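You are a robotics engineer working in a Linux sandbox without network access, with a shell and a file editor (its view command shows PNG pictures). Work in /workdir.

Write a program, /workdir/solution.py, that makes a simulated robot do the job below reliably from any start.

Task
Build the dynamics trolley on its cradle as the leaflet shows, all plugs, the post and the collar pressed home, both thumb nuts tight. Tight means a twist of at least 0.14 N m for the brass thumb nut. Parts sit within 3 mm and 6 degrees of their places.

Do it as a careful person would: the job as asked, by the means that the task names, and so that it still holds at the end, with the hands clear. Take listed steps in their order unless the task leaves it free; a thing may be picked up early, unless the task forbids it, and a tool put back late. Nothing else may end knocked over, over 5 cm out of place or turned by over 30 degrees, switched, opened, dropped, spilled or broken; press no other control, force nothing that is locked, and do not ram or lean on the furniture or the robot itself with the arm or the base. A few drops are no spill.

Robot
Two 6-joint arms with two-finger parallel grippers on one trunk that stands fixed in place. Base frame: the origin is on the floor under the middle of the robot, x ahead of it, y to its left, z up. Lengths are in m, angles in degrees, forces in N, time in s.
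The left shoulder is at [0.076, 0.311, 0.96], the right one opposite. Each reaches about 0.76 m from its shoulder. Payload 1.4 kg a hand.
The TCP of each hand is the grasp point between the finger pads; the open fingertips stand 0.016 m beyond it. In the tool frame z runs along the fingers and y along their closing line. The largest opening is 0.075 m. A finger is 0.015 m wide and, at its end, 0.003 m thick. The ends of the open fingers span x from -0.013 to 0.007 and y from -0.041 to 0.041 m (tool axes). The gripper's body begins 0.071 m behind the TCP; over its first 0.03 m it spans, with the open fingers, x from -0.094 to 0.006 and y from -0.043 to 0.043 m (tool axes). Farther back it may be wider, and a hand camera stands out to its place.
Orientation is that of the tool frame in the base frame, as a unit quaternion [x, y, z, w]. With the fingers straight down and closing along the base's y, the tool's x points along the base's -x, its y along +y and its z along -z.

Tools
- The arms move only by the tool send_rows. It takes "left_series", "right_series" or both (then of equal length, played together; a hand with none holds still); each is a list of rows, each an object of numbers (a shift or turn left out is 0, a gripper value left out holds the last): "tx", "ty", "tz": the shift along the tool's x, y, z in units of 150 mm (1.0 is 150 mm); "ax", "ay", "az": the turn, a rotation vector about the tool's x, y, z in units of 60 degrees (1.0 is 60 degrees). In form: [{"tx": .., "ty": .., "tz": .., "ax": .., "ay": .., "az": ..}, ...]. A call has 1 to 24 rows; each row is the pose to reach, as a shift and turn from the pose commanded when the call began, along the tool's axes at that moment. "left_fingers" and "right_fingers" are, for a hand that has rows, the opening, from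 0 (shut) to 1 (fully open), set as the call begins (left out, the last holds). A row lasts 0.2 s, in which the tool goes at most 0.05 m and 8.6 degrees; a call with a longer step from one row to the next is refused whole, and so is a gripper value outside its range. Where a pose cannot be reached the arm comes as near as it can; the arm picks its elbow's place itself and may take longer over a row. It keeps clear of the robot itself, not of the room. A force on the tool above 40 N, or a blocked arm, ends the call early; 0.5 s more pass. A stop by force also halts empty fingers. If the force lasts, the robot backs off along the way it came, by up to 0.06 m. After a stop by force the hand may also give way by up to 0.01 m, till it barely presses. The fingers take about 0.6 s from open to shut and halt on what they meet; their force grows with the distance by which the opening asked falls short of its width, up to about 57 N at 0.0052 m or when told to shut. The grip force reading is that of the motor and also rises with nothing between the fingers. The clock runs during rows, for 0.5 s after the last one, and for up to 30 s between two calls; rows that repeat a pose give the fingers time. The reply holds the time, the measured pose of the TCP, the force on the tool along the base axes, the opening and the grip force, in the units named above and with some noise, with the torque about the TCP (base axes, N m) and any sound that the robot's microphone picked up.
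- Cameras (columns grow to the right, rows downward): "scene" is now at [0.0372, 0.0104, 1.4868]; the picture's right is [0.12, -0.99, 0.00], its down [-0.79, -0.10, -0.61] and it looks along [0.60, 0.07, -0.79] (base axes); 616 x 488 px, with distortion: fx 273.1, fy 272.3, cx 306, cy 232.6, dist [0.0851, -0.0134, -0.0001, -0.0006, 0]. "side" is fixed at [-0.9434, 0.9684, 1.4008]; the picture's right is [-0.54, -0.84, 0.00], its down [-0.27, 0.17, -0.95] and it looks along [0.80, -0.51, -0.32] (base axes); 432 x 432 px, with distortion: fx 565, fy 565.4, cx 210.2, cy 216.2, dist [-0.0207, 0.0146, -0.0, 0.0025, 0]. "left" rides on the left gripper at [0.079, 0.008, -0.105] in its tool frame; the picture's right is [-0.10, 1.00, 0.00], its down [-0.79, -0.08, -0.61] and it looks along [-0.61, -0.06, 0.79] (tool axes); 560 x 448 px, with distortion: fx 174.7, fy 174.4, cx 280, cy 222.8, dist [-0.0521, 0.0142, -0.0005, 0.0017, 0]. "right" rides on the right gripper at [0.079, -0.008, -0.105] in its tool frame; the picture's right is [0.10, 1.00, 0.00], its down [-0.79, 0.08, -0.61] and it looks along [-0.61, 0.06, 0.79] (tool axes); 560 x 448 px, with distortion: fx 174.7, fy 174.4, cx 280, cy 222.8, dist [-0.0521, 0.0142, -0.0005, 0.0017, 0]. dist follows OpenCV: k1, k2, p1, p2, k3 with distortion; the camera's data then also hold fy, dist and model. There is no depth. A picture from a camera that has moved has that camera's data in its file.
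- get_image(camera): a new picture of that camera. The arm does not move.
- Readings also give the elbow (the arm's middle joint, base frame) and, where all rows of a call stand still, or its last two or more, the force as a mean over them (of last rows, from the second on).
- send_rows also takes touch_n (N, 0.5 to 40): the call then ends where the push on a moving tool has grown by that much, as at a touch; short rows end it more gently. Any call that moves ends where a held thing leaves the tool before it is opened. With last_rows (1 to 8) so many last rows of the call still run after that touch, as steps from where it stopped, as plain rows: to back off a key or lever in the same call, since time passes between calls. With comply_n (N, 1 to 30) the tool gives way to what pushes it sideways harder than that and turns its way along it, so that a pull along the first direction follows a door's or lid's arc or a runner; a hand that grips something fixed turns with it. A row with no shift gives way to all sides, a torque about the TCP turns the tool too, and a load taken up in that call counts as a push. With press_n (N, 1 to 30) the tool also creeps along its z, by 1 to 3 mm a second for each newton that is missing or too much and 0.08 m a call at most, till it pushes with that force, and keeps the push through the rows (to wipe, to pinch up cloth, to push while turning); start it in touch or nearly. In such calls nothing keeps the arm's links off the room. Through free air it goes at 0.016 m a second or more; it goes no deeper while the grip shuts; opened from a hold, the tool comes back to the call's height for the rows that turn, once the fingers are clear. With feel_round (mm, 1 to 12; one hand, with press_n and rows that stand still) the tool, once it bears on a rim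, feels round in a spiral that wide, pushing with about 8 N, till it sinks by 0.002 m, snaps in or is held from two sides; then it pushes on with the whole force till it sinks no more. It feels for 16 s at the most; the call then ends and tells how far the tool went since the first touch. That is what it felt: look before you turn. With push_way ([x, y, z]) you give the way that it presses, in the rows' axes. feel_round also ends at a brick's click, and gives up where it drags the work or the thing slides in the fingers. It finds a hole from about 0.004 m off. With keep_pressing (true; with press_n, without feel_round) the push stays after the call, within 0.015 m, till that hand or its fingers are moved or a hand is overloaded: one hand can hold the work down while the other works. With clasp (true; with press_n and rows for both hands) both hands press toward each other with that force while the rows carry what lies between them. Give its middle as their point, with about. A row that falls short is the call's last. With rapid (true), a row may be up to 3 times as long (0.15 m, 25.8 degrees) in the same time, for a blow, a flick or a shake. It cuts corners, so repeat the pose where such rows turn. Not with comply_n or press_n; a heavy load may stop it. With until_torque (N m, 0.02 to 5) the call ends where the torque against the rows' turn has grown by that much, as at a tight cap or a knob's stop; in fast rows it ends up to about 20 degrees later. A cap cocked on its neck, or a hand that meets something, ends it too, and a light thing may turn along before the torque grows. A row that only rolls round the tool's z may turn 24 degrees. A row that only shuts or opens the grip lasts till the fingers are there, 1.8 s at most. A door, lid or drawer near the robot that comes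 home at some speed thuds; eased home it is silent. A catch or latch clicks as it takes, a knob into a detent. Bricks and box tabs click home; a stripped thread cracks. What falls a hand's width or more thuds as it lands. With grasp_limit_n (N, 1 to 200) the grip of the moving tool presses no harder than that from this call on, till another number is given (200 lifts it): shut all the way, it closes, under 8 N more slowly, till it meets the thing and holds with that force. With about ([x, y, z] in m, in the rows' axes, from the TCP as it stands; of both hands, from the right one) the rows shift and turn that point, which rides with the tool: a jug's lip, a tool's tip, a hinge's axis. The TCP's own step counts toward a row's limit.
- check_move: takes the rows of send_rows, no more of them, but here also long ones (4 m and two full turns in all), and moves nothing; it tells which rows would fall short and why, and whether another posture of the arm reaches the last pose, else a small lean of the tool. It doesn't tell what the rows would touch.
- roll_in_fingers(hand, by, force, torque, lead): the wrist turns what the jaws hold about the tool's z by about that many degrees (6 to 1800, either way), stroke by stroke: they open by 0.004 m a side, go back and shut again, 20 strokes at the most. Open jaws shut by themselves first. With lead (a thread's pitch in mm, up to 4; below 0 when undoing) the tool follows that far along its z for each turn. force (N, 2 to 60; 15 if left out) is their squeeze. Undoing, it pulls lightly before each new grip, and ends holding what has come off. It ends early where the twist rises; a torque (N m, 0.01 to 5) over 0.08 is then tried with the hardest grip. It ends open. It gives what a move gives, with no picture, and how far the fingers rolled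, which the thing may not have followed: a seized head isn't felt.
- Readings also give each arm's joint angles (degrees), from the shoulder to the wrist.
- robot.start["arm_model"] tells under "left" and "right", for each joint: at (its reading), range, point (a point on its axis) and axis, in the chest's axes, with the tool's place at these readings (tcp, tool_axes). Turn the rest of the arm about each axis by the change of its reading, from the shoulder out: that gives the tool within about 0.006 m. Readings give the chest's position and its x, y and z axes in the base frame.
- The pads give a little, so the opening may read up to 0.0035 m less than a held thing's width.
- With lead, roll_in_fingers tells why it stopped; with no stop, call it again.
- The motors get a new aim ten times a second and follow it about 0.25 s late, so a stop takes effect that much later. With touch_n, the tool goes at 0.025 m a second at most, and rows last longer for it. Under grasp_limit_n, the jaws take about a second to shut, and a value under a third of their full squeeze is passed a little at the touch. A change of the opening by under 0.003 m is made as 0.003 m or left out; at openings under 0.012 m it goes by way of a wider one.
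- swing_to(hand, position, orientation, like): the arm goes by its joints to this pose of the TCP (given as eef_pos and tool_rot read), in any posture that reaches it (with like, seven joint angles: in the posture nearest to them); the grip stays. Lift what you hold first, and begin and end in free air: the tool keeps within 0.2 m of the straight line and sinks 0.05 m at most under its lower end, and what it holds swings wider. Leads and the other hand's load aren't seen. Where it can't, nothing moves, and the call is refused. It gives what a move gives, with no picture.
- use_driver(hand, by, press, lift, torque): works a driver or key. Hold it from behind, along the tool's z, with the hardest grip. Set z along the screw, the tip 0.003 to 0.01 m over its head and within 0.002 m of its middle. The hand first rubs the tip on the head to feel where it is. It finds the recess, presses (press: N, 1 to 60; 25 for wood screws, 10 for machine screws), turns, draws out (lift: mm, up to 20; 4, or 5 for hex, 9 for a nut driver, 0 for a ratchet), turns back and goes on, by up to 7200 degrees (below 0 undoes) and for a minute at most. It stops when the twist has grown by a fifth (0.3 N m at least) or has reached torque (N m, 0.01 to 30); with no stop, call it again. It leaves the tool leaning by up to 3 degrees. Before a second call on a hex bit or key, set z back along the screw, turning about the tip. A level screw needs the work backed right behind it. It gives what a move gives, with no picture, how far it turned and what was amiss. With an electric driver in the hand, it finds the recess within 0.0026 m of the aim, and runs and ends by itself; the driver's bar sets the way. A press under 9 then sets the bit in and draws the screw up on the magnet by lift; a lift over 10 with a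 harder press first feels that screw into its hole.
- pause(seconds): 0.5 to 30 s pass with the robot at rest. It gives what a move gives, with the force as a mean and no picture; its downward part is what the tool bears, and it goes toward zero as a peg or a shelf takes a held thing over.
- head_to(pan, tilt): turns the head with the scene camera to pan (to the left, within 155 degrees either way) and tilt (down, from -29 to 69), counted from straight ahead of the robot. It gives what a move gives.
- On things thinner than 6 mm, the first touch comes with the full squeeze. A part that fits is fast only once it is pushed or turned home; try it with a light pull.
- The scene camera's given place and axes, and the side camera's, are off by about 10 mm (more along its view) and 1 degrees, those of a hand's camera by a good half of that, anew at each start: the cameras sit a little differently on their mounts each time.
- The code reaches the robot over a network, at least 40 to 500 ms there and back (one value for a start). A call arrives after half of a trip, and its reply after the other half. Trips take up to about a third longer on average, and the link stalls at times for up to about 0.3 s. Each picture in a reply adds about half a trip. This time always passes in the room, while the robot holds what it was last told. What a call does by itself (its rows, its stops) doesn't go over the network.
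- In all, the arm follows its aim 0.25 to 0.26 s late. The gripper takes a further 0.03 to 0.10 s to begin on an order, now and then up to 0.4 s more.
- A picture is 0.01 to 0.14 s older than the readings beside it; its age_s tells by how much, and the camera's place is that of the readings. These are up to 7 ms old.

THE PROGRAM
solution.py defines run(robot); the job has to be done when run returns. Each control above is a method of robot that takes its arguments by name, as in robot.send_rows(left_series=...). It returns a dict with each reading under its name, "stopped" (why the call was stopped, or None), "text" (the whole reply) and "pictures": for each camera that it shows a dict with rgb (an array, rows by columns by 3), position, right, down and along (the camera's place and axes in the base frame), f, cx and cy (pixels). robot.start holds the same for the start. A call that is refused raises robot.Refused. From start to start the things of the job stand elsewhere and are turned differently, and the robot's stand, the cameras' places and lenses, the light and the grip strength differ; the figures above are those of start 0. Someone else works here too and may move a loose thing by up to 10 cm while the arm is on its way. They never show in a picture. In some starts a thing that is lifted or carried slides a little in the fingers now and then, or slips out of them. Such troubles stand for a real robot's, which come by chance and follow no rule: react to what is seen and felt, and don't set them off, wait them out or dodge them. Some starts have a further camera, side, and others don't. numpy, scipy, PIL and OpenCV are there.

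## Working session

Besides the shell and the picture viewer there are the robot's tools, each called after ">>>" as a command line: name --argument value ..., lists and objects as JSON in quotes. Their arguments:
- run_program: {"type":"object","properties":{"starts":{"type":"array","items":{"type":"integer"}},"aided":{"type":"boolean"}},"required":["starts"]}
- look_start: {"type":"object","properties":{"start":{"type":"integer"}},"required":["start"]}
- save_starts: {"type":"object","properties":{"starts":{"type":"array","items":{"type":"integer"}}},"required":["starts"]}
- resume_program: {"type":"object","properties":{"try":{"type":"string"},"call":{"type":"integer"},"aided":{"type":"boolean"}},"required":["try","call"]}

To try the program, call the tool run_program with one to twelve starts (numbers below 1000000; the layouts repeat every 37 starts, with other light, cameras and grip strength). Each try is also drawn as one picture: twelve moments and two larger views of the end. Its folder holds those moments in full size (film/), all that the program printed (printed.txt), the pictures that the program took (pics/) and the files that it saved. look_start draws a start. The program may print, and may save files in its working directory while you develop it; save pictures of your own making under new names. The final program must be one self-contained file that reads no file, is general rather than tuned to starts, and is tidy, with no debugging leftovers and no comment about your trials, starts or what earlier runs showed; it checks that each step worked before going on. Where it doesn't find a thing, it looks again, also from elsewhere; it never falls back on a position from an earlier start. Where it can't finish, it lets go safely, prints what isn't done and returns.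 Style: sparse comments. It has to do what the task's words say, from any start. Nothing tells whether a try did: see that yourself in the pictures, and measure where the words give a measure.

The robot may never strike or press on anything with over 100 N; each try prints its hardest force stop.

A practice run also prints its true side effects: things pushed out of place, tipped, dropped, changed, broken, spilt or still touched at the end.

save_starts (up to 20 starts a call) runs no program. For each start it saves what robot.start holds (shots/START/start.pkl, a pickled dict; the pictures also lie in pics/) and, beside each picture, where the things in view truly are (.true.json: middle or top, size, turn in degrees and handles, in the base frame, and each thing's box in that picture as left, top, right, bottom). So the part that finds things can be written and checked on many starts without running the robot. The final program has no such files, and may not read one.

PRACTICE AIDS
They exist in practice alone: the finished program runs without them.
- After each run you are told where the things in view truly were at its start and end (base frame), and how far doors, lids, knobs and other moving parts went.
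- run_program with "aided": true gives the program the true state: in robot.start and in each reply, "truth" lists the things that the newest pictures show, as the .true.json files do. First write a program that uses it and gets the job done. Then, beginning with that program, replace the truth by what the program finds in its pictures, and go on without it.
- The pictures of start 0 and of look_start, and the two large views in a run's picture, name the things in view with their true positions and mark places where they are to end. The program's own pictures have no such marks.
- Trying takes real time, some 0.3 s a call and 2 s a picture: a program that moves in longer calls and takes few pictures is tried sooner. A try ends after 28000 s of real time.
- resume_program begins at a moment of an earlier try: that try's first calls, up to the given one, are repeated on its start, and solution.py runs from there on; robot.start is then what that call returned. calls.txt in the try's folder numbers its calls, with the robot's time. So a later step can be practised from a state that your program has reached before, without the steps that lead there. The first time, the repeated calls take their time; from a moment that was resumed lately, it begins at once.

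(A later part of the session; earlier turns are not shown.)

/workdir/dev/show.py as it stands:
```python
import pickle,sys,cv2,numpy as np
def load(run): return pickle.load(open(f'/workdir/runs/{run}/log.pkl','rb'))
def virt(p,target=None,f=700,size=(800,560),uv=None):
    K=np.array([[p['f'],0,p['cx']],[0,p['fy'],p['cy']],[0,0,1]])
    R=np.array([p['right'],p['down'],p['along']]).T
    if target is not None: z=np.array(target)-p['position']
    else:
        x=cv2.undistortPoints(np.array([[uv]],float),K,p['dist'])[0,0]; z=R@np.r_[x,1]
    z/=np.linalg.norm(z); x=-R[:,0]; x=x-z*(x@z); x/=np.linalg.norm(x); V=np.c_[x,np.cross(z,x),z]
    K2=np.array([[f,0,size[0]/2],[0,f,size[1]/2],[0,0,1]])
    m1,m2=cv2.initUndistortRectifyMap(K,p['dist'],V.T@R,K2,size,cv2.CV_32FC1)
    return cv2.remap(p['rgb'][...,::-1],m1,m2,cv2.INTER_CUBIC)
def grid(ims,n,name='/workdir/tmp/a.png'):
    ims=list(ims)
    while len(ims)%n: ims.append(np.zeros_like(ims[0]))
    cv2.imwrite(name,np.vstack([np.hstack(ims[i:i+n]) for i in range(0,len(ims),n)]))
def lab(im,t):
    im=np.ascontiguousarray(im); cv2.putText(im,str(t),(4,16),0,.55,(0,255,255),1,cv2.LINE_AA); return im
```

```bash
cd /workdir; cat src/i_plan.py; cat src/e_belief.py
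```

```text
Grip = collections.namedtuple('Grip', 'hand pose width')
PAD = np.array([(x, 0, z) for x in np.arange(-9.7, 5.6) for z in np.arange(-9.5, 16) if x > -4.5 - (16 - z)])
TIPS = np.array([(-4.7, 0, 16), (5.8, 0, 16)])
PLAY = 7.0


def make_grips(kind):
    """Tool poses in the part's frame with their widths, costs that grow as the hold gets poorer, and a thinned choice."""
    grips = []
    for frame, half, axes in kind.holds:
        for k, degrees, flip in itertools.product(map('xyz'.index, axes), range(0, 360, 10), BOTH):
            closing = flip * np.eye(3)[k]
            ahead = turn(np.eye(3)[k], degrees)[:3, :3] @ np.eye(3)[k - 1]
            facing = np.eye(4)
            facing[:3, :3] = np.c_[np.cross(closing, ahead), closing, ahead]
            reach = np.abs(ahead) @ half
            depths = np.arange(min(reach + 2.5, 13), max(3 - reach, -13), -0.5)
            points = hand_points('left', 2 * half[k] + 4)
            points = points[(points[:, 2] > -25) | (np.arange(len(points)) % 5 == 0)]
            for aside in (1, -2, -5, 4) if len(depths) else ():
                tools = facing @ np.array([at(aside, 0, depth - 16) for depth in depths])
                deepest = bisect.bisect(tools, False, key=lambda T: kind.shape.distance(apply(frame @ T, points), 3).min() > 1.2)
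                for n, T in enumerate(tools[deepest::5 if reach < 9 else 7]):
                    pad = apply(T, PAD)
                    pad = pad[(np.abs(pad) <= np.maximum(half, 2.5)).all(1)]
                    if len(pad) >= 17 and kind.shape.distance(apply(frame @ T, points), 3).min() > 1.2:
                        lever = np.cross(apply(frame, pad.mean(0)) - kind.shape.centre, frame[:3, k])
                        cost = 70 / len(pad) + 0.025 * norm(lever * (1, 1, 1 if kind.flips else 0.3)) + 0.05 * abs(aside - 1)
                        grips.append((frame @ T, 2 * half[k], cost, degrees % 30 == 0 and aside == 1 and n % 2 == 0))
    return tuple(map(np.array, zip(*grips)))


class Stand:
    """How well a hand, with each of some grips, gets at a part in a given pose."""

    def __init__(self, cell, hand, part, pose, grips, widths, lift, strain, rocked=False):
        self.cell, self.hand, self.part, self.widths = cell, hand, part, widths
        self.lifts = np.array([at(z=z) for z in np.arange(0, lift + 8, 8.0)])
        self.tools = pose @ part.kind.same @ grips[:, None]
        room = np.minimum(hand.room(self.tools), hand.room(self.lifts[-1] @ self.tools))
        for x, y in itertools.product(BOTH, BOTH) if rocked and part.kind.corner.any() else ():
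            room = np.minimum(room, hand.room(self.lifts[-1] @ pose @ part.kind.rocked(x, y) @ inv(pose) @ self.tools) + 3)
        lean = np.degrees(np.arccos(np.clip(-self.tools[..., 2, 2], -1, 1)))
        q = np.nan_to_num(np.degrees(hand.joints(self.tools)))
        # A leaning tool and a stretched arm both make the hand soft and clumsy.
        costs = strain * ((lean / 40) ** 2 + 0.006 * np.maximum(60 - q[..., 2], 0) ** 2) + np.abs(q[..., 5]) / 300
        costs += 0.12 * np.maximum(16 - room, 0) + np.maximum(5 - room, 0)
        self.costs, self.room = np.where((room > -2) & (lean < 82), costs, np.inf), room
        i, s = np.nonzero(self.costs < np.inf)
        if len(i):
            gaps = cell.gaps(self.tools[i, s], hand_points(hand.name, widths[i] + PLAY, False), 5, [part])
            self.costs[i, s] += np.where(gaps > 0, 0.1 * (5 - gaps), np.inf)
        self.checked = np.zeros(self.costs.shape, bool)

    def best(self, i):
        """The cost and the tool's pose for one grip, after a close check of the clearance."""
        while True:
            s = self.costs[i].argmin()
            if self.checked[i, s] or self.costs[i, s] == np.inf:
                return self.costs[i, s], self.tools[i, s]
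            points = hand_points(self.hand.name, self.widths[i] + PLAY)
            gap = self.cell.gaps(self.lifts @ self.tools[i, s], points, 5, [self.part]).min()
            self.costs[i, s] += 0.1 * (5 - gap) ** 2 + 6 * max(1.3 - gap, 0) if gap > 0 else np.inf
            self.checked[i, s] = True

    def choice(self, extra, count):
        """The best grips here, no two alike."""
        found = []
        for i in np.argsort(self.costs.min(1) + extra):
            if len(found) >= count or self.costs[i].min() == np.inf:
                break
            unlike = np.abs(self.tools[found, 0, :3] - self.tools[i, 0, :3]) * (25, 25, 25, 1)
            if (unlike.max((1, 2)) > 5.5).all() and self.best(i)[0] < np.inf:
                found.append(i)
        return found


class Planner(Finder):
    """Chooses the grips that bring a part to its seat, from hand to hand if need be."""

    HANDOVER = 3.0

    def plan(self, part, holding=None, whim=0.0):
        """Returns a cost and the grips in turn. holding is the grip in which the part already is; whim varies the choice."""
        kind, seat = part.kind, part.carrier.pose @ part.place
        poses, widths, costs, plain = kind.grips
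        costs = costs + whim * self.belief.random.random(len(costs))
        if holding:
            poses, widths = np.r_[poses, [holding.pose]], np.r_[widths, holding.width]
            costs, plain = np.r_[costs, 0], np.r_[plain, False]
        strain = 1.5 if kind.pressed else 1.0
        seats = {h: Stand(self, h, part, seat, poses, widths, part.travel + 10, strain, True) for h in self.hands}
        queue, order, starts, best = [], itertools.count(), {}, (np.inf, None)
        if holding:
            best = seats[holding.hand].best(len(poses) - 1)[0], [holding]
            starts[holding.hand] = [(0.0, len(poses) - 1, holding)]
        for hand in () if holding else self.hands:
            pick = Stand(self, hand, part, part.pose, poses, widths, 24, 0.5)

            def start(i):
                cost, tool = pick.best(i)
                return cost + costs[i], i, Grip(hand, inv(part.pose) @ tool, widths[i])

            floor = pick.costs.min(1) + seats[hand].costs.min(1) + costs
            for i in np.argsort(floor):
                if floor[i] < best[0] and start(i)[0] + seats[hand].best(i)[0] < best[0]:
                    best = start(i)[0] + seats[hand].best(i)[0], [start(i)[2]]
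            if best[0] > self.HANDOVER + 2:
                starts[hand] = [start(i) for i in pick.choice(costs, 70)]
        if best[0] < self.HANDOVER + 2:
            return best
        ends = {h: seats[h].choice(costs, 70) for h in self.hands}
        least = {h: min([seats[h].best(i)[0] + costs[i] for i in ends[h]], default=np.inf) for h in self.hands}
        rest = {h: self.HANDOVER + min(least[self.other(h)], least[h] + self.HANDOVER + 0.4) for h in self.hands}
        for hand, options in starts.items():
            for cost, i, grip in options:
                heapq.heappush(queue, (cost + rest[hand], next(order), cost, i, [grip], False))
        middle = np.flatnonzero(plain & (costs < 1.6))
        same = kind.same[::2] if kind.round else kind.same
        done = set()
        while queue and queue[0][0] < best[0] and len(done) < 150:
            _, _, cost, i, chain, last = heapq.heappop(queue)
            grip = chain[-1]
            if not last and (grip.hand, i) in done:
                continue
            if len(chain) > 1 and (self.hands_gap(*chain[-2:]) < 2.5 or self.meeting(part, *chain[-2:]) is None):
                continue
            if last:
                return cost, chain
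            done.add((grip.hand, i))
            taker = self.other(grip.hand)
            others = np.union1d(middle if len(chain) < 3 else [], ends[taker]).astype(int)
            tools = same @ poses[others, None]
            gaps = self.rough_gaps(grip, taker, tools, widths[others])
            for n, j in enumerate(others):
                for s in np.argsort(-gaps[n])[:3]:
                    if gaps[n, s] > 2.5:
                        total = cost + self.HANDOVER + costs[j] + 0.15 * (8 - gaps[n, s])
                        longer = chain + [Grip(taker, tools[n, s], widths[j])]
                        if j in ends[taker]:
                            whole = total + seats[taker].best(j)[0]
                            heapq.heappush(queue, (whole, next(order), whole, j, longer, True))
                        if len(chain) < 3:
                            heapq.heappush(queue, (total + rest[taker], next(order), total, j, longer, False))
        return best

    @staticmethod
    def rough_gaps(grip, taker, tools, widths):
        """Distances between a hand that grips and the other hand at many poses."""
        gaps = np.full(tools.shape[:2], -1.0)
        n, s = np.nonzero(tools[..., :3, 2] @ grip.pose[:3, 2] < 0.6)
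        shape = hand_shape(grip.hand.name, round(grip.width + PLAY / 2))
        for fine, stride in ((False, 1), (True, 7)):
            if len(n):
                points = hand_points(taker.name, widths[n] + PLAY / 2, fine)[:, ::stride]
                gaps[n, s] = shape.distance(apply(inv(grip.pose) @ tools[n, s], points), 8).min(1)
                n, s = n[gaps[n, s] > 2.5], s[gaps[n, s] > 2.5]
        return gaps

    @staticmethod
    def hands_gap(first, second):
        """The least distance between two hands on one part, as either opens and backs away."""
        backing, least = np.array([at(z=-z) for z in (0, 10, 22, 40)]), 8
        for one, two in ((first, second), (second, first)):
            points = apply(inv(one.pose) @ two.pose @ backing, hand_points(two.hand.name, two.width + PLAY))
            least = min(least, hand_shape(one.hand.name, round(one.width)).distance(points, 8).min())
            if least < 2.5:
                break
        return least

    def meeting(self, part, giver, taker):
        """A pose of the part over the free table at which both hands hold it at ease, or None."""
        random = np.random.default_rng(1)
        poses = np.tile(np.eye(4), (2500, 1, 1))
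        poses[:, :3, :3] = Rotation.random(len(poses), random).as_matrix()
        poses[:, :3, 3] = random.uniform((-170, -60, 130), (-100, 60, 260), (len(poses), 3)) + self.cradle.pose[:3, 3] * (1, 0.5, 1)
        room = np.minimum(giver.hand.room(poses @ giver.pose), taker.hand.room(poses @ taker.pose))
        good = np.flatnonzero(room > 10)
        poses, room = poses[good], room[good]
        for grip in (giver, taker) if len(good) else ():
            room = np.minimum(room, grip.hand.room(poses @ grip.pose @ at(z=-45)))
        for k in np.argsort(0.05 * poses[:, 2, 3] - np.minimum(room, 28))[:25]:
            tools = [poses[k] @ grip.pose for grip in (giver, taker)]
            free = min(self.gaps(T, hand_points(grip.hand.name, 75), 25, [part]) for T, grip in zip(tools, (giver, taker)))
            joints = giver.hand.joints(tools[0]), taker.hand.joints(tools[1])
            if room[k] > 10 and free >= 25 and self.arms_gap(giver.hand, *joints, 30, links_only=True) >= 20:
                return poses[k]
        return None
def spread(shift, degrees):
    """Standard deviations of a pose, from a number or three for its shift and for its turn."""
    return np.r_[np.ones(3) * shift, np.ones(3) * np.radians(degrees)]


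class Belief:
    """One Kalman filter over all poses and over the errors of the arms and cameras."""

    def __init__(self):
        self.cover = np.zeros((0, 0))
        self.owners = []
        self.random = np.random.default_rng(0)

    def enrol(self, owner, sigma):
        n = len(self.cover)
        self.cover = np.pad(self.cover, (0, len(sigma)))
        self.cover[n:, n:] = np.diag(np.square(sigma))
        self.owners.append(owner)
        return slice(n, n + len(sigma))

    def nudge(self, change):
        for owner in self.owners:
            owner.nudge(change[owner.slot])

    def save(self):
        return self.cover.copy(), [(owner.parent, owner.local.copy()) for owner in self.owners]

    def restore(self, saved):
        self.cover = saved[0].copy()
        for owner, (parent, local) in zip(self.owners, saved[1]):
            owner.parent, owner.local = parent, local.copy()

    def between(self, body, other):
        """How the body's pose relative to the other follows the filter's state, in the body's frame."""
        return twist_map(inv(body.pose)) @ (body.twists() - other.twists())

    def doubt(self, body, other):
        A = self.between(body, other)
        return A @ self.cover @ A.T

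    def learn(self, A, gap, sigma):
        gain = np.linalg.solve(A @ self.cover @ A.T + np.diag(np.square(sigma)), A @ self.cover).T
        self.nudge(gain @ gap)
        self.cover -= gain @ A @ self.cover
        self.cover = (self.cover + self.cover.T) / 2

    def search(self, picture, camera, bodies, group, anchor):
        """Tries many poses of the group within its doubt; returns the best as a step in the anchor's frame."""
        scene = [(b.shape, b.pose) for b in bodies]
        wanted = [bodies.index(b) for b in group]
        frame, view, doubt = anchor.pose, camera.pose, self.doubt(anchor, camera)
        best, cloud, prior = np.eye(4), 1.7 * doubt, np.linalg.pinv(doubt, 1e-12)
        for blur, count in ((2.5, 3000), (1.6, 1500), (1.0, 900), (0.7, 500)):
            move = frame @ best @ inv(frame)
            for k in wanted:
                scene[k] = bodies[k].shape, move @ bodies[k].pose
            outline = Outline(picture, view, scene, wanted, 2.0, 1.6)
            if len(outline.uv) < 10:
                break
            pick = self.random.permutation(len(outline.uv))[:200]
            steps = self.random.multivariate_normal(np.zeros(6), cloud, count, check_valid='ignore')
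            steps[0] = 0
            shifts = np.einsum('nij,kj->kni', outline.motion()[pick] @ twist_map(frame @ best), steps)
            if blur > 1 and np.median(norm(shifts)) < 1.2 * blur:
                continue
            total = steps + unstep(best)
            score = outline.match(outline.uv[pick] + shifts, blur, 1.2 * blur + 0.7, pick).mean(1)
            top = np.argsort(0.002 * ((total @ prior) * total).sum(1) - score)[:25]
            best, cloud = best @ step(steps[top[0]]), np.cov(steps[top].T) + 0.02 * cloud
        return unstep(best)

    def fit(self, picture, camera, bodies, group):
        """Matches a group that moves as one to the picture; returns how well each body shows."""
        saved, anchor, n = self.save(), group[0], len(self.cover)
        wanted = [bodies.index(b) for b in group]

        def trace():
            return Outline(picture, camera.pose, [(b.shape, b.pose) for b in bodies], wanted)

        outline, total = trace(), np.zeros(n)
        if len(outline.uv) < 10:
            return {}
        A = self.between(anchor, camera)
        motion = outline.motion() @ twist_map(anchor.pose) @ A
        if np.median(((motion @ self.cover) * motion).sum((1, 2))) > 1.0:
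            found = self.search(picture, camera, bodies, group, anchor)
            total = self.cover @ A.T @ np.linalg.solve(A @ self.cover @ A.T + 1e-12 * np.eye(6), found)
            self.nudge(total)
            outline = trace()
        for reach in (3, 2, 2):
            if len(outline.uv) < 10:
                self.restore(saved)
                return {}
            offset, weight = outline.measure(outline.uv, reach)
            across = np.einsum('ni,nij->nj', outline.normal, outline.motion())
            members = [(outline.body == k, bodies[k].twists() - camera.twists()) for k in wanted if k in outline.body]
            change = np.zeros(n)
            for _ in range(4):
                H, g = np.zeros((n, n)), np.zeros(n)
                for own, twists in members:
                    J, r = across[own], offset[own]
                    w = weight[own] / (1 + ((r - J @ (twists @ change)) / (reach / 3)) ** 2)
                    w /= 0.3 ** 2 * (1 + w.sum() / 60)
                    # Blur may swell or shrink a whole outline, so its size says little.
                    swell = J.T @ w / (w.sum() + 0.25 ** -2)
                    H += twists.T @ (J.T @ (J * w[:, None]) - np.outer(swell, J.T @ w)) @ twists
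                    g += twists.T @ (J.T @ (w * r) - swell * (w @ r))
                after = np.linalg.solve(np.eye(n) + self.cover @ H, self.cover)
                change = after @ (g + H @ total) - total
            self.nudge(change)
            total += change
            outline = trace()
            if norm(change @ np.swapaxes(motion, 1, 2)).max() < 0.4:
                break
        match = outline.match() if len(outline.uv) else np.zeros(0)
        if len(match) < 10 or match.mean() < 0.22:
            self.restore(saved)
            return {b: 0.0 for b in group}
        self.cover = (after + after.T) / 2
        return {bodies[k]: match[outline.body == k].mean() for k in wanted if (outline.body == k).sum() >= 8}

    def see(self, picture, camera, bodies, wanted):
        """Learns from one picture, group by group, the large and well known things first."""
        todo, scores = list(wanted), {}
        while todo:
            anchor = todo[0]
            slack = [np.diag(self.doubt(b, anchor)) @ np.repeat([1, b.shape.radius ** 2], 3) for b in todo]
            group = [b for b, s in zip(todo, slack) if s < 2.0 ** 2]
            scores.update(self.fit(picture, camera, bodies, group))
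            todo = [b for b in todo if b not in group]
        return scores


class Body:
    """A rigid thing, placed relative to its parent."""

    def __init__(self, belief, name, shape, parent, local, sigma):
        self.belief, self.name, self.shape, self.parent, self.local = belief, name, shape, parent, local.copy()
        self.slot = belief.enrol(self, sigma)

    @property
    def pose(self):
        return self.local if self.parent is None else self.parent.pose @ self.local

    @property
    def middle(self):
        return apply(self.pose, self.shape.centre) if self.shape else self.pose[:3, 3]

    def nudge(self, change):
        self.local = self.local @ step(change)

    def twists(self):
        out = np.zeros((6, len(self.belief.cover))) if self.parent is None else self.parent.twists()
        out[:, self.slot] = twist_map(self.pose)
        return out

    def attach(self, parent):
        """Gives the body a new parent and leaves it where it is."""
        F = np.eye(len(self.belief.cover))
        F[self.slot] = self.belief.between(self, parent)
        self.belief.cover = F @ self.belief.cover @ F.T
        self.parent, self.local = parent, inv(parent.pose) @ self.pose

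    def loosen(self, sigma, frame=None):
        """Adds doubt, given about the body's middle along the axes of a frame (the world's if None)."""
        axes = at(*self.middle)
        if frame is not None:
            axes[:3, :3] = frame[:3, :3]
        G = twist_map(inv(self.pose) @ axes) * sigma
        self.belief.cover[self.slot, self.slot] += G @ G.T

    def put(self, parent, local, sigma):
        """Forgets what was known and starts again from this place."""
        self.parent, self.local = parent, local.copy()
        self.belief.cover[self.slot] = self.belief.cover[:, self.slot] = 0
        self.loosen(sigma)
```

```bash
cd /workdir; cat dev/lib.py; cat dev/go.py; cat tmp/ent.py; cat tmp/x1.py; cat solution.py; df -h /workdir | tail -1; free -m
```

```text
import sys,os,pickle,time,glob,traceback,json
sys.path.insert(0,'/workdir/dev')
for _f in sorted(glob.glob(os.environ.get('SRC','/workdir/src')+'/*.py')): exec(compile(open(_f).read(),_f,'exec'))
np.set_printoptions(precision=2,suppress=True,linewidth=170)
from show import grid,lab
from truth import things
def overlay(pic,cam,bodies,wanted,scale=3,box=None,flip=True):
    im=cv2.resize(np.clip(pic.rgb[...,::-1],0,255).astype(np.uint8),None,fx=scale,fy=scale,interpolation=cv2.INTER_CUBIC)
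    o=Outline(pic,cam,[(b.shape,b.pose) for b in bodies],[bodies.index(b) for b in wanted],3)
    if len(o.uv):
        for (u,v),m in zip((o.uv+.5)*scale-.5,o.match()): cv2.circle(im,(int(u*16),int(v*16)),13,(0,255,0) if m>.3 else (255,0,255),-1,cv2.LINE_AA,4)
    if box: im=im[box[1]*scale:box[3]*scale,box[0]*scale:box[2]*scale]
    return cv2.rotate(im,cv2.ROTATE_180) if flip else im
class Rec:
    """Records all calls."""
    def __init__(s,robot,n=0): s.robot=robot; s.start=robot.start; s.Refused=robot.Refused; s.log=[]; s.n=n; s.t=0; s.truth=s.last_truth=None
    def __getattr__(s,name):
        if name.startswith('__'): raise AttributeError(name)
        def f(**k):
            r=getattr(s.robot,name)(**k); s.n+=1; s.t=r.get('time_s',s.t)
            with open('calls.pkl','ab') as fh: pickle.dump((s.n,name,k,{a:b for a,b in r.items() if a!='pictures'}),fh)
            if r.get('pictures'):
                os.makedirs('raw',exist_ok=True); pickle.dump(r,open(f'raw/{s.n:04d}.pkl','wb'))
            if 'truth' in r: s.last_truth=r['truth']
            if 'truth' in r and name=='get_image': s.truth=r['truth']
            return r
        return f
    def save(s): pickle.dump(s.start,open('start.pkl','wb'))
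def calls(d):
    out={}
    with open(d+'/calls.pkl','rb') as f, contextlib.suppress(EOFError):
        while 1: n,*r=pickle.load(f); out[n]=r
    return out
class Replay:
    Refused=RuntimeError
    def __init__(s,run): s.start,s.log=pickle.load(open(glob.glob(f'/workdir/runs/{run}/log.pkl')[0],'rb')); s.i=0; s.n=0; s.t=0; s.truth=s.last_truth=None
    def __getattr__(s,name):
        if name.startswith('__'): raise AttributeError(name)
        def f(**k):
            n,nm,kk,r=s.log[s.i]; assert nm==name,(n,nm,name); s.i+=1; s.n=n; s.t=r.get('time_s',s.t)
            if 'truth' in r: s.last_truth=r['truth']
            if 'truth' in r and name=='get_image': s.truth=r['truth']
            return r
        return f
def dump(c,name):
    r=c.robot; c.robot=None
    try:
        class P(pickle.Pickler):
            def persistent_id(s,o):
                for k,v in c.kinds.items():
                    if o is v: return ('kind',k)
                    if o is v.shape: return ('shape',k)
                if o is c.kinds: return ('kinds',0)
        for h in c.hands: h.picture._tones={}
        P(open(name,'wb')).dump(c)
    finally: c.robot=r
def load(name,robot=None):
    kinds=make_kinds()
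    class U(pickle.Unpickler):
        def persistent_load(s,p): return kinds if p[0]=='kinds' else kinds[p[1]] if p[0]=='kind' else kinds[p[1]].shape
    c=U(open(name,'rb')).load(); c.robot=robot; return c
def fmt(v,n=1): return '['+' '.join(f'{x:.{n}f}' for x in np.ravel(v))+']'
def six(d): return fmt(d[:3])+fmt(np.degrees(d[3:]))
NAMES={'wheel set':'wheel set','ballast block':'ballast','trolley deck':'deck','brass mass':'brass mass','red mass':'red mass','timing card':'card','axle keeper':'keeper','brass thumb nut':'nut','mass post':'post','grip collar':'collar','card clip':'clip','red buffer':'buffer','tow hitch':'tow eye'}
def talkative(base):
    class Dev(base):
        def say(s,*a): print(f'#{s.robot.n} {s.robot.t:.0f}s',*a,flush=True)
        def call(s,control,**k):
            r=super().call(control,**k)
            extra=[l for l in r['text'].split('\n') if l.strip() and not l.startswith(('time_s','left_','right_','chest','head')) and 'joints allow' not in l]
            if extra: s.say('   TEXT',' | '.join(extra)[:400],fmt(max((h.force for h in s.hands),key=norm)))
            return r
        def look(s,hand,*wanted):
            sc=super().look(hand,*wanted); s.compare()
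            if wanted:
                p=s.current if s.current in wanted else None; first=wanted[0]
                if p or not (s.current and s.holder(s.current)): s.say(f'  look {hand.name[0]}',first.name,f'{sc.get(first,9):.2f}',*([p.name,f'{sc.get(p,9):.2f}'] if p else []))
                s.picture(hand,p or s.current or first,wanted)
            return sc
        def true(s,part,ref=None):
            ts=[t for t in s.robot.last_truth or [] if NAMES.get(t['name'])==part.name]
            if not ts: return 'T?'
            t=min(ts,key=lambda t:norm(np.array(t['centre'])*1000-part.middle))
            return 'T'+fmt(np.array(t['centre'])*1000-(part.middle if ref is None else ref))+f"/{t['tilt']}"
        def state(s,part):
            o=s.offset(part); h=s.holder(part)
            return fmt(o[0])+f'{o[1]:.0f} '+s.true(part,apply(part.carrier.pose@part.place,part.shape.centre))+(' F'+fmt(h.force,0) if h else '')
        def locate(s,part,eyes,*a):
            before=part.local.copy(); t=time.time(); r=super().locate(part,eyes,*a)
            s.say('  locate',''.join(e.name[0] for e in eyes),f'{r:.2f}','moved',six(unstep(inv(before)@part.local)),s.true(part),f'{time.time()-t:.0f}s' if time.time()-t>4 else '')
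            for e in eyes: s.picture(e,part,list(dict.fromkeys(s.family(s.cradle)+[part])),e.pn)
            return r
        def take_picture(s,hand):
            r=super().take_picture(hand)
            if hand: hand.pn=s.robot.n
            return r
        def sink(s,part,h):
            if h<part.travel: s.say('  ready',s.state(part))
            super().sink(part,h); s.say('  sunk',s.state(part))
        def has_entered(s,part):
            r=super().has_entered(part); s.say('ENTER',part.name,r,s.state(part),'lean',round(np.degrees(np.arccos(np.clip(-s.holder(part).pose[2,2],-1,1))))); return r
        def sweep(s,part,*a):
            n=s.robot.n; super().sweep(part,*a)
            if s.robot.n>n: s.say('  swept',s.robot.n-n,s.state(part))
        def zigzag(s,part,*a):
            n=s.robot.n; super().zigzag(part,*a); s.say('  zigzag',s.robot.n-n,s.state(part))
        def gauge(s,part):
            r=super().gauge(part); s.say('  gauge',f'{r:.1f}',s.state(part)); return r
        def lower_home(s,part):
            r=super().lower_home(part); s.say('HOME',part.name,r,s.state(part)); return r
        def push(s,hand,force,point):
            super().push(hand,force,point)
            if norm(force)>8: s.say('  press',fmt(force,0),s.state(s.current),fmt(hand.force,0))
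        def press_home(s,part):
            r=super().press_home(part); s.say('HOME',part.name,part.snapped,s.state(part)); return r
        def review(s,part,eyes):
            r=super().review(part,eyes); s.say('REVIEW',part.name,f'{r:.2f}',s.state(part)); return r
        def poke(s,part,*a):
            s.say('POKE',part.name); return super().poke(part,*a)
        def follow(s,hand,path,*a,**k):
            try: super().follow(hand,path,*a,**k)
            except Trouble: s.say('FOLLOW',fmt(np.degrees(path[-1])),fmt(np.degrees(hand.q-path[-1]))); raise
        def persist(s,what,action):
            def act(attempt):
                try: return action(attempt)
                except Exception as e:
                    s.say('TROUBLE',type(e).__name__,e,'<'.join(f.name+str(f.lineno) for f in traceback.extract_tb(e.__traceback__)[::-1] if 'lib.py' not in f.filename)); raise
            return super().persist(what,act)
        def compare(s):
            told=s.__dict__.setdefault('_told',{})
            for t in s.robot.truth or []:
                ps=[p for p in s.parts if p.name==NAMES.get(t['name'])]
                if ps and all(p.found for p in ps) and s.robot.n>14:
                    d=min((np.array(t['centre'])*1000-apply(p.pose,p.shape.centre) for p in ps),key=norm)
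                    if norm(d)>9 and norm(told.get(t['name'],0)-d)>6: s.say('  TRUTH',t['name'],fmt(d,0),t['centre'],t['yaw'],t['tilt']); told[t['name']]=d
        def settle(s,hand,*a,**k):
            n=s.robot.n; r=super().settle(hand,*a,**k)
            if r>1: s.say(f'  settle {r:.2f} in',s.robot.n-n)
            return r
        def picture(s,hand,p,wanted,n=None):
            n=n or s.robot.n
            os.makedirs('ov',exist_ok=True)
            uv=hand.picture.project(apply(inv(hand.camera.pose),apply(p.pose,p.shape.centre)))
            u,v=np.clip(uv,(90,70),hand.picture.size-(90,70)).astype(int)
            try: cv2.imwrite(f'ov/{n:04d}.jpg',lab(overlay(hand.picture,hand.camera.pose,s.bodies(),list(wanted),3,(u-90,v-70,u+90,v+70)),f'{n} {hand.name[0]} {p.name}'))
            except Exception as e: print(e)
        def twists(s,*a):
            out=[]
            try:
                for t in super().twists(*a): out.append(t); yield t
            finally: s.say('  twists',fmt(out,2),a[1].turned,f'{a[0].opening:.1f}')
        def strokes(s,*a):
            h,g=super().strokes(*a); s.say('STROKES',h.name,len(g),round(np.degrees(np.arccos(np.clip(-g[0,2,2],-1,1))))); return h,g
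        def close_on(s,part,grip,*a):
            try: super().close_on(part,grip,*a)
            finally: s.say('  closed',f'{grip.hand.opening:.1f}/{grip.width:.1f}',six(unstep(inv(part.pose@grip.pose)@grip.hand.pose)))
        def plan(s,part,*a):
            t=time.time(); r=super().plan(part,*a); s.focus=part
            lean=lambda T:round(np.degrees(np.arccos(np.clip(-T[2,2],-1,1))))
            s.say('PLAN',part.name,f'{r[0]:.1f}',[(g.hand.name[0],round(float(g.width)),lean(part.pose@g.pose)) for g in r[1] or []],f'{time.time()-t:.0f}s'); return r
        def inspect(s,part,spot):
            r=super().inspect(part,spot); s.say('inspect',part.name,fmt(spot),r,six(unstep(part.pose))); return r
    Dev.__qualname__=Dev.__name__='Dev'; globals()['Dev']=Dev
    return Dev
def sheet(run,ns,cols=3):
    d=glob.glob(f'/workdir/runs/{run}*')[0]
    fs=[f for f in sorted(glob.glob(d+'/ov/*.jpg')) if int(f[-8:-4]) in ns]
    grid([cv2.imread(f) for f in fs],cols)
import contextlib
TOP=globals().get('Builder') or Turner
def refresh(c):
    c.cradle.shape=cradle_shape(); c.chassis.shape=chassis_shape(); c.table.shape,c.room.shape=room_shapes(*c.cradle.pose[:2,3])
    for b,(extras,_) in zip(c.boards,BOARDS): b.shape=Shape(BOARD,*extras)
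@contextlib.contextmanager
def quiet():
    with open('log.txt','w') as f, contextlib.redirect_stdout(f): yield
    print(''.join(open('log.txt').readlines()[-1:])[:200])
def zoom(run,ns,cols=3,crop=(120,90,420,330),s=1):
    d=glob.glob(f'/workdir/runs/{run}*')[0]; ims=[]
    for n in ns:
        im=cv2.imread(f'{d}/ov/{n:04d}.jpg')[crop[1]:crop[3],crop[0]:crop[2]]; ims.append(lab(cv2.resize(im,None,fx=s,fy=s,interpolation=cv2.INTER_AREA if s<1 else cv2.INTER_CUBIC),n))
    grid(ims,cols)
"""python3 dev/go.py FIRST LAST [RUN CALL]: writes a dev solution.py"""
import sys,glob
a,b=sys.argv[1:3]
if len(sys.argv)>3:
    d=glob.glob(f'/workdir/runs/{sys.argv[3]}*')[0]
    init=f"r=Rec(robot,{sys.argv[4]}); c=load('{d}/s{sys.argv[4]}.pkl',r); refresh(c)"; first='pass'
else: init='r=Rec(robot); c=Dev(r)'; first="c.persist('survey',lambda a:c.survey()); c.say('surveyed'); dump(c,f's{r.n}.pkl')"
open('/workdir/solution.py','w').write(f'''import sys; sys.path.insert(0,'/workdir/dev')
from lib import *
Dev=talkative(TOP)
def run(robot):
    {init}
    with quiet():
        try:
            {first}
            for k in range({a},{b}):
                c.mount(*STEPS[k]); c.say('DONE',k,STEPS[k][0]); dump(c,f's{{r.n}}.pkl')
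            c.park()
        except Exception: traceback.print_exc(file=sys.stdout); dump(c,f'x{{r.n}}.pkl')
    r.save()
''')
import sys,re,glob,collections
S=collections.defaultdict(list)
for f in sorted(sum((glob.glob(f'/workdir/runs/{r}_*/log.txt') for r in sys.argv[1:]),[])):
    last=None; key=f.split('/')[3].split('start')[1]; sw=False
    for l in open(f):
        if ' ready ' in l: sw=False
        if ' swept ' in l: sw=True
        m=re.search(r'ENTER (.*?) (True|False) ',l)
        if m:
            name=m[1]
            if last!=name: S[name].append(key+':'); last=name
            S[name][-1]+=('W' if sw else 'S') if m[2]=='True' else '-'
        if last and 'HOME' in l and ' False ' in l: S[last][-1]+='!'
        if last and 'POKE' in l: S[last][-1]+='k'
        if last and 'TROUBLE' in l: S[last][-1]+='T'
        if 'DONE' in l: last=None
for k,v in S.items(): print(k,' '.join(v))
import pickle,glob,sys,itertools,numpy as np
for f in sorted(glob.glob(f'/workdir/runs/{sys.argv[1]}_*/buffer.pkl')+glob.glob(f'/workdir/runs/{sys.argv[1]}_*/nut.pkl')):
    R=pickle.load(open(f,'rb')); print(f[-22:])
    for tag,g in itertools.groupby(R,lambda r:r[1]):
        g=list(g); t0=g[0][7]-g[0][3]
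        if tag=='tap': print(' ',tag,' '.join(f'{r[2]:.1f}:{r[3]:.1f}/{r[7]-t0:.1f}(r{r[4]:.1f} z{r[5]:.1f}/{r[9]:.0f})' for r in g))
        else: print(' ',tag,f'z{g[0][5]:.1f}>{g[-1][5]:.1f} r{g[0][8]:.0f}>{g[-1][8]:.0f}',' '.join(f'{r[2]:.0f}:{r[3]:.1f}/{r[7]-t0:.0f}' for r in g[::2]+g[-1:]))
import sys; sys.path.insert(0,'/workdir/dev')
from lib import *
Dev=talkative(TOP)
def trial(c,part,eyes):
    hand=c.holder(part); r=c.robot; out=[]
    outward=unit((part.pose[:3,3]-hand.chain.points[0])*(1,1,0)); side=np.cross(EZ,outward)
    c.line_up(part,eyes,1); seen=part.local
    def note(tag,lead):
        ts=[np.array(t['centre'])*1000 for t in r.last_truth if NAMES.get(t['name'])==part.name]
        t=min(ts,key=lambda t:norm(t-part.middle))-apply(part.carrier.pose@part.place,part.shape.centre); o=c.offset(part)
        out.append((part.name,tag,lead,side@o[0],outward@o[0],o[0][2]-part.travel,o[1],side@t,outward@t,t[2]-part.travel,side@hand.force,hand.force[2]))
    for tag,force,sign in (('d2',2,1),('d0.5',0.5,-1),('tap',0,1),('d1',1,1)):
        part.local=at(*-sign*4.2*outward@hand.pose[:3,:3])@seen
        c.lower(part); note(tag,0)
        moves,ways=c.feelers(part); start=place=side@c.offset(part)[0]; j0=moves[1]*np.sign(ways[0]@side[:2])
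        if tag=='tap':
            for k,goal in enumerate((1.2,2.4,3.6,-1.2,-2.4,-3.6,0)):
                o=c.offset(part)[0]; q=hand.q; up=q+moves[0]*(part.travel+2.5-o[2]); over=up+j0*(goal-side@o); down=over-moves[0]*10.5
                aims=hand.lead([up,over,over,(over+down)/2,down]); c.send(hand,aims+aims[-1:]); note(tag,goal)
        else:
            bearing=c.push_aim(hand,-force*EZ,part.pose[:3,3])
            for way in (sign,-sign):
                lead=place+2.5*way
                while way*place<7.5 and abs(lead-place)<28 and c.height(part)>part.travel-6.5:
                    lead+=way*2.5; aim=bearing+(lead-start)*j0
                    c.send(hand,[(hand.aim+aim)/2,aim]); place=side@c.offset(part)[0]; note(tag,lead)
        c.lift_off(part); part.local=seen
    pickle.dump(out,open(part.name+'.pkl','wb'))
def run(robot):
    r=Rec(robot); c=Dev(r)
    with quiet():
        try:
            c.persist('survey',lambda a:c.survey())
            peck=c.peck
            def first(part,eyes):
                if not hasattr(part,'did'): part.did=1; trial(c,part,eyes); raise KeyboardInterrupt
                return peck(part,eyes)
            c.peck=first
            for k in (6,8):
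                try: c.mount(*STEPS[k])
                except KeyboardInterrupt:
                    if k==6: c.set_down(c.current)
        except Exception: traceback.print_exc(file=sys.stdout)
    r.save()
/dev/vda        252G   18G   64G  22% /
               total        used        free      shared  buff/cache   available
Mem:            3984         364        3362          13         504        3619
Swap:              0           0           0
```

```bash
cd /workdir; python3 tmp/x1.py 029; python3 tmp/ent.py 028
```

```text
029_start41/buffer.pkl
  d2 z-0.2>-0.7 r2>2 0:-0.0/-0 7:2.5/-0 12:4.3/2 17:5.5/3 3:4.9/5 -2:4.0/5 -7:3.0/4 -12:-0.4/1 -17:-5.8/-4 -19:-7.9/-6
  d0.5 z-0.7>-0.2 r-6>-6 0:-0.5/-0 -8:-2.8/-1 -13:-6.7/-5 -4:-5.7/-7 1:-1.5/-3 6:2.6/1 11:7.4/7 13:8.8/8
  tap 0.0:0.3/0.3(r0.1 z-0.5/0) 1.2:1.5/0.3(r-0.0 z-0.5/0) 2.4:2.0/0.3(r-0.1 z-0.6/0) 3.6:2.5/0.3(r-0.0 z-0.5/0) -1.2:-0.7/-0.7(r-0.1 z-0.7/0) -2.4:-2.6/-2.9(r-0.0 z-0.2/0) -3.6:-2.9/-2.9(r0.0 z-0.3/0) 0.0:-0.6/-2.9(r-0.0 z-0.5/0)
  d1 z-0.4>-0.3 r4>4 0:-0.5/-1 7:0.2/-1 12:5.5/5 17:10.1/9 3:7.4/9 -2:6.4/9 -7:-0.3/3 -12:-5.2/-2 -15:-7.5/-5
ns/029_start41/nut.pkl
  d2 z2.2>1.9 r3>3 0:-0.6/-1 7:2.9/-1 12:3.9/-1 17:7.0/2 5:6.7/5 -0:6.1/5 -5:5.5/5 -10:4.0/4 -15:-9.5/-11 -15:-9.5/-11
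  d0.5 z2.3>3.4 r-5>-5 0:-0.0/-0 -8:-2.7/-0 -13:-10.6/-8 -3:-7.6/-8 2:-5.4/-6 7:0.1/-1 12:2.1/1 14:8.0/6
  tap 0.0:0.6/0.6(r2.2 z3.3/2) 1.2:1.0/-0.8(r2.3 z3.1/2) 2.4:2.8/-0.8(r2.2 z3.4/2) 3.6:2.9/-0.8(r2.3 z3.4/2) -1.2:-0.1/-0.8(r2.5 z3.1/2) -2.4:-0.4/-0.8(r2.5 z2.9/2) -3.6:-0.6/-0.8(r2.6 z2.9/2) 0.0:-0.2/-0.8(r2.7 z3.0/2)
  d1 z3.4>2.5 r4>4 0:-0.2/-0 7:3.1/2 12:9.1/8 2:6.0/8 -3:5.4/7 -8:1.4/4 -13:-3.5/-1 -18:-7.1/-4 -21:-15.6/-14
029_start42/buffer.pkl
  d2 z-1.8>-2.2 r1>1 0:0.0/0 8:0.6/0 13:1.3/0 18:6.6/5 23:8.0/6 0:3.5/6 -5:2.7/6 -10:1.6/5 -15:-0.3/4 -20:-4.2/0 -22:-10.0/-6
  d0.5 z-1.7>-0.7 r-7>-8 0:0.3/0 -7:-2.9/0 -12:-7.6/-4 -0:-3.8/-4 5:-1.3/-2 10:4.0/3 15:9.6/10 15:9.6/10
  tap 0.0:0.1/0.1(r-0.6 z-1.4/0) 1.2:2.7/-0.1(r-0.2 z-1.7/0) 2.4:1.7/0.1(r-0.7 z-1.6/0) 3.6:3.8/1.1(r-0.5 z-1.6/0) -1.2:-1.5/-1.1(r-0.4 z-1.8/0) -2.4:-2.1/-2.0(r-0.5 z-1.8/0) -3.6:-2.5/-2.0(r0.1 z-2.0/0) 0.0:0.9/-2.0(r0.3 z-2.0/0)
  d1 z-1.5>-1.0 r1>1 0:0.2/0 8:1.0/0 13:3.8/3 18:8.3/7 1:4.1/7 -4:2.5/6 -9:-2.1/1 -14:-6.1/-3 -17:-10.0/-7
ns/029_start42/nut.pkl
  d2 z2.2>2.2 r1>1 0:0.7/1 8:1.5/1 13:5.1/4 18:8.6/7 1:4.8/8 -4:4.1/8 -9:2.9/7 -14:2.1/6 -19:-2.7/1 -24:-5.5/-2 -26:-8.5/-5
  d0.5 z2.7>5.3 r-5>-6 0:0.6/1 -7:-2.9/1 -12:-6.7/-3 -5:-6.3/-5 0:-4.3/-4 5:-3.6/-4 10:-2.5/-4 15:8.4/8 15:8.4/8
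  tap 0.0:-0.2/-0.2(r1.5 z2.7/2) 1.2:2.3/0.7(r1.9 z2.3/2) 2.4:2.6/0.7(r2.2 z2.5/2) 3.6:3.9/0.7(r2.5 z2.4/2) -1.2:-0.1/0.7(r3.1 z2.5/2) -2.4:-0.3/0.7(r3.3 z2.6/2) -3.6:-0.1/0.2(r3.4 z2.6/2) 0.0:0.1/0.2(r3.6 z2.6/2)
  d1 z3.0>4.0 r0>-1 0:0.1/0 8:3.3/0 13:3.9/0 5:7.3/7 0:6.2/7 -5:5.5/7 -10:-0.2/0 -15:-9.1/-9 -15:-9.1/-9
029_start57/buffer.pkl
  d2 z-0.6>-0.9 r2>0 0:0.3/0 8:4.2/0 13:5.5/1 18:6.7/2 23:10.4/5 3:5.3/5 -2:4.5/5 -7:3.8/5 -12:3.1/4 -17:-5.4/-5 -22:-10.9/-10 -22:-10.9/-10
  d0.5 z-0.7>0.7 r-8>-8 0:0.6/1 -7:-2.9/1 -12:-5.8/-2 -5:-6.0/-6 0:-2.0/-2 5:-0.9/-0 10:6.6/6 15:7.8/7 15:7.8/7
  tap 0.0:0.3/0.3(r-0.1 z-0.6/-0) 1.2:1.4/-0.2(r0.9 z-0.8/-0) 2.4:2.8/-0.2(r0.9 z-1.3/-0) 3.6:3.8/-0.2(r1.0 z-0.6/-0) -1.2:-1.6/-1.5(r1.0 z-0.6/-0) -2.4:-1.8/-1.9(r2.2 z-0.6/-0) -3.6:-2.0/-1.9(r2.4 z-1.1/-0) 0.0:0.9/-1.9(r2.5 z-0.9/-0)
  d1 z-0.7>-0.3 r0>1 0:0.7/1 8:2.7/3 13:6.9/6 5:7.0/10 0:6.0/10 -5:5.0/10 -10:0.9/5 -15:-6.1/-2 -20:-13.6/-10 -20:-13.6/-10
ns/029_start57/nut.pkl
  d2 z0.9>-3.3 r2>-3 0:0.6/1 8:5.1/1 13:5.6/1 18:6.9/1 23:7.3/1 3:3.1/1 -2:2.3/2 -7:1.5/2 -12:0.8/1 -17:-3.5/-3 -22:-14.1/-14 -22:-14.1/-14
  d0.5 z-1.6>0.0 r-11>-11 0:-0.3/-0 -8:-4.2/-1 -13:-7.9/-4 -0:-3.9/-5 5:-2.9/-4 10:-1.0/-2 15:0.0/-2 20:0.4/-2 25:1.1/-2 30:1.5/-2 30:1.5/-2
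  tap 0.0:0.4/0.4(r1.0 z2.2/2) 1.2:1.6/0.5(r2.2 z1.9/2) 2.4:4.1/0.5(r2.3 z2.2/2) 3.6:2.2/0.5(r2.7 z1.9/2) -1.2:-0.5/-0.2(r3.0 z2.1/2) -2.4:-1.1/-0.3(r1.8 z2.0/2) -3.6:-1.3/-0.3(r2.0 z2.0/2) 0.0:0.9/-0.3(r2.0 z2.1/2)
  d1 z3.4>1.4 r3>-2 0:-1.1/-1 6:1.5/-1 11:2.0/-0 16:3.7/-0 21:14.4/12 7:10.9/13 2:10.2/13 -3:8.5/12 -8:7.5/12 -13:3.7/8 -18:3.8/8 -23:3.0/8 -28:1.3/8 -28:1.3/8
029_start67/buffer.pkl
  d2 z-1.1>-1.6 r1>2 0:-0.8/-1 7:2.8/-1 12:3.3/-1 17:6.5/3 3:3.7/3 -2:2.9/3 -7:2.3/3 -12:1.5/3 -17:0.0/1 -20:-8.4/-7
  d0.5 z-0.7>-0.2 r-8>-8 0:-0.3/-0 -8:-3.5/-0 -13:-9.1/-6 -2:-5.5/-6 3:-0.9/-2 8:3.7/3 13:7.6/7 13:7.6/7
  tap 0.0:0.0/0.0(r-0.3 z-0.3/1) 1.2:2.8/0.0(r0.1 z-0.3/1) 2.4:1.4/0.0(r0.3 z-0.6/1) 3.6:3.5/-0.0(r2.5 z-0.7/1) -1.2:-1.8/-1.4(r2.1 z-0.7/1) -2.4:-3.2/-3.1(r1.6 z-0.8/1) -3.6:-3.1/-3.1(r1.5 z-0.8/1) 0.0:-0.3/-3.1(r1.6 z-0.6/1)
  d1 z-0.4>-0.2 r3>3 0:0.9/1 8:1.4/1 13:5.3/6 4:5.2/9 -1:4.8/8 -6:4.1/8 -11:-2.1/2 -16:-6.9/-2 -19:-8.9/-4
ns/029_start67/nut.pkl
  d2 z1.4>-2.2 r3>1 0:0.3/0 8:1.1/0 13:3.3/2 18:4.6/2 5:7.6/10 -0:6.6/10 -5:6.5/10 -10:5.5/10 -15:4.7/9 -20:4.4/9 -25:4.3/9 -25:4.3/9
  d0.5 z1.6>2.2 r-7>-8 0:0.4/0 -7:-3.1/0 -12:-4.7/-1 -3:-6.6/-7 2:-4.5/-6 7:-3.5/-5 12:-2.8/-5 17:-2.4/-5 22:-1.6/-4 25:20.7/20
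  tap 0.0:-0.2/-0.2(r-0.2 z0.9/2) 1.2:1.9/0.1(r-0.1 z0.6/2) 2.4:3.3/0.1(r0.3 z0.6/2) 3.6:3.5/0.1(r0.6 z0.7/2) -1.2:0.0/0.1(r0.6 z0.7/2) -2.4:-0.9/-0.9(r0.8 z0.7/2) -3.6:-1.8/-1.8(r1.0 z0.5/2) 0.0:1.4/-1.8(r0.5 z0.5/2)
  d1 z0.8>0.3 r1>1 0:0.1/0 8:1.5/0 13:6.7/6 18:12.5/12 5:8.7/11 -0:8.3/11 -5:6.9/11 -10:6.5/11 -15:6.0/10 -20:5.6/10 -23:5.5/10
wheel set 38:W 38:W 39:W 39:W 41:W 41:W!S 42:W!W 42:W 43:W 43:W 44:W 44:W 46:S 46:W 54:W 54:W!W!W 57:W 57:W 63:W 63:W 67:-W 67:W 70:WTW!W 70:W!W
ballast 38:S 39:S 41:S!S 42:--S!-----T--------TS 43:-S 44:-S!---S!S!-TS 46:S!--S!S 54:S 57:--ST-S 63:S 67:S 70:S
keeper 38:W 38:W 39:W 39:-W 41:--W 41:---W 42:------------T-------W 42:--W 43:--W!k 43:W!k 44:------------T----W 44:W 46:W 46:--------ST----S!kTS!kk 54:W 54:W 57:----W 57:-----W 63:W 63:---W!k 67:------W 67:--W 70:W 70:W
tow eye 38:----------W 39:W 41:W!k 42:W 43:-----------W!k 44:------------TW!k 46:---W 54:----W 57:W 63:-W 67:W 70:-----W!Tk
buffer 38:W!k 39:-W 41:------------T--W 42:---W 43:-W 44:-W 46:W 54:W 57:W 63:-----W 67:W 70:W
deck 38:W 39:W 41:W 42:S 43:W 44:W 46:W!-W!---------TW!-S!W!S!W 54:W 57:W 63:W 67:-W 70:---------W
nut 38:S 38:W 39:S 39:W 41:-W 41:---W 42:---S 42:--ST 43:W 43:---W 44:--W 44:---W 54:W 54:---W 57:W 57:--S 63:-W 63:-S 67:W 67:ST 70:W 70:S
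post 38:W 39:W 41:W 42:---S 44:W 54:------------TW 57:W 63:W 67:W
brass mass 38:W 38:S 39:W 41:W 41:W 42:----S 42:S 44:W 44:S 54:W 54:W 57:------------TTW 57:S 63:W 63:W 67:-W 67:W
red mass 38:W 41:W 42:W 44:--W 54:W 57:S 63:-W 67:-W
clip 38:-W 41:W 42:----W 44:W 54:W 57:------WTW 63:W 67:W
collar 38:W 41:S 42:------------T--S 44:------------T------------T---------W 54:---W 57:-------S 63:S 67:----W
card 38:W 41:------------T------------T------------TS 42:S 44:------------T------------TW 54:----------S 57:S 63:------------T------------T------------T------------T------------TT
```

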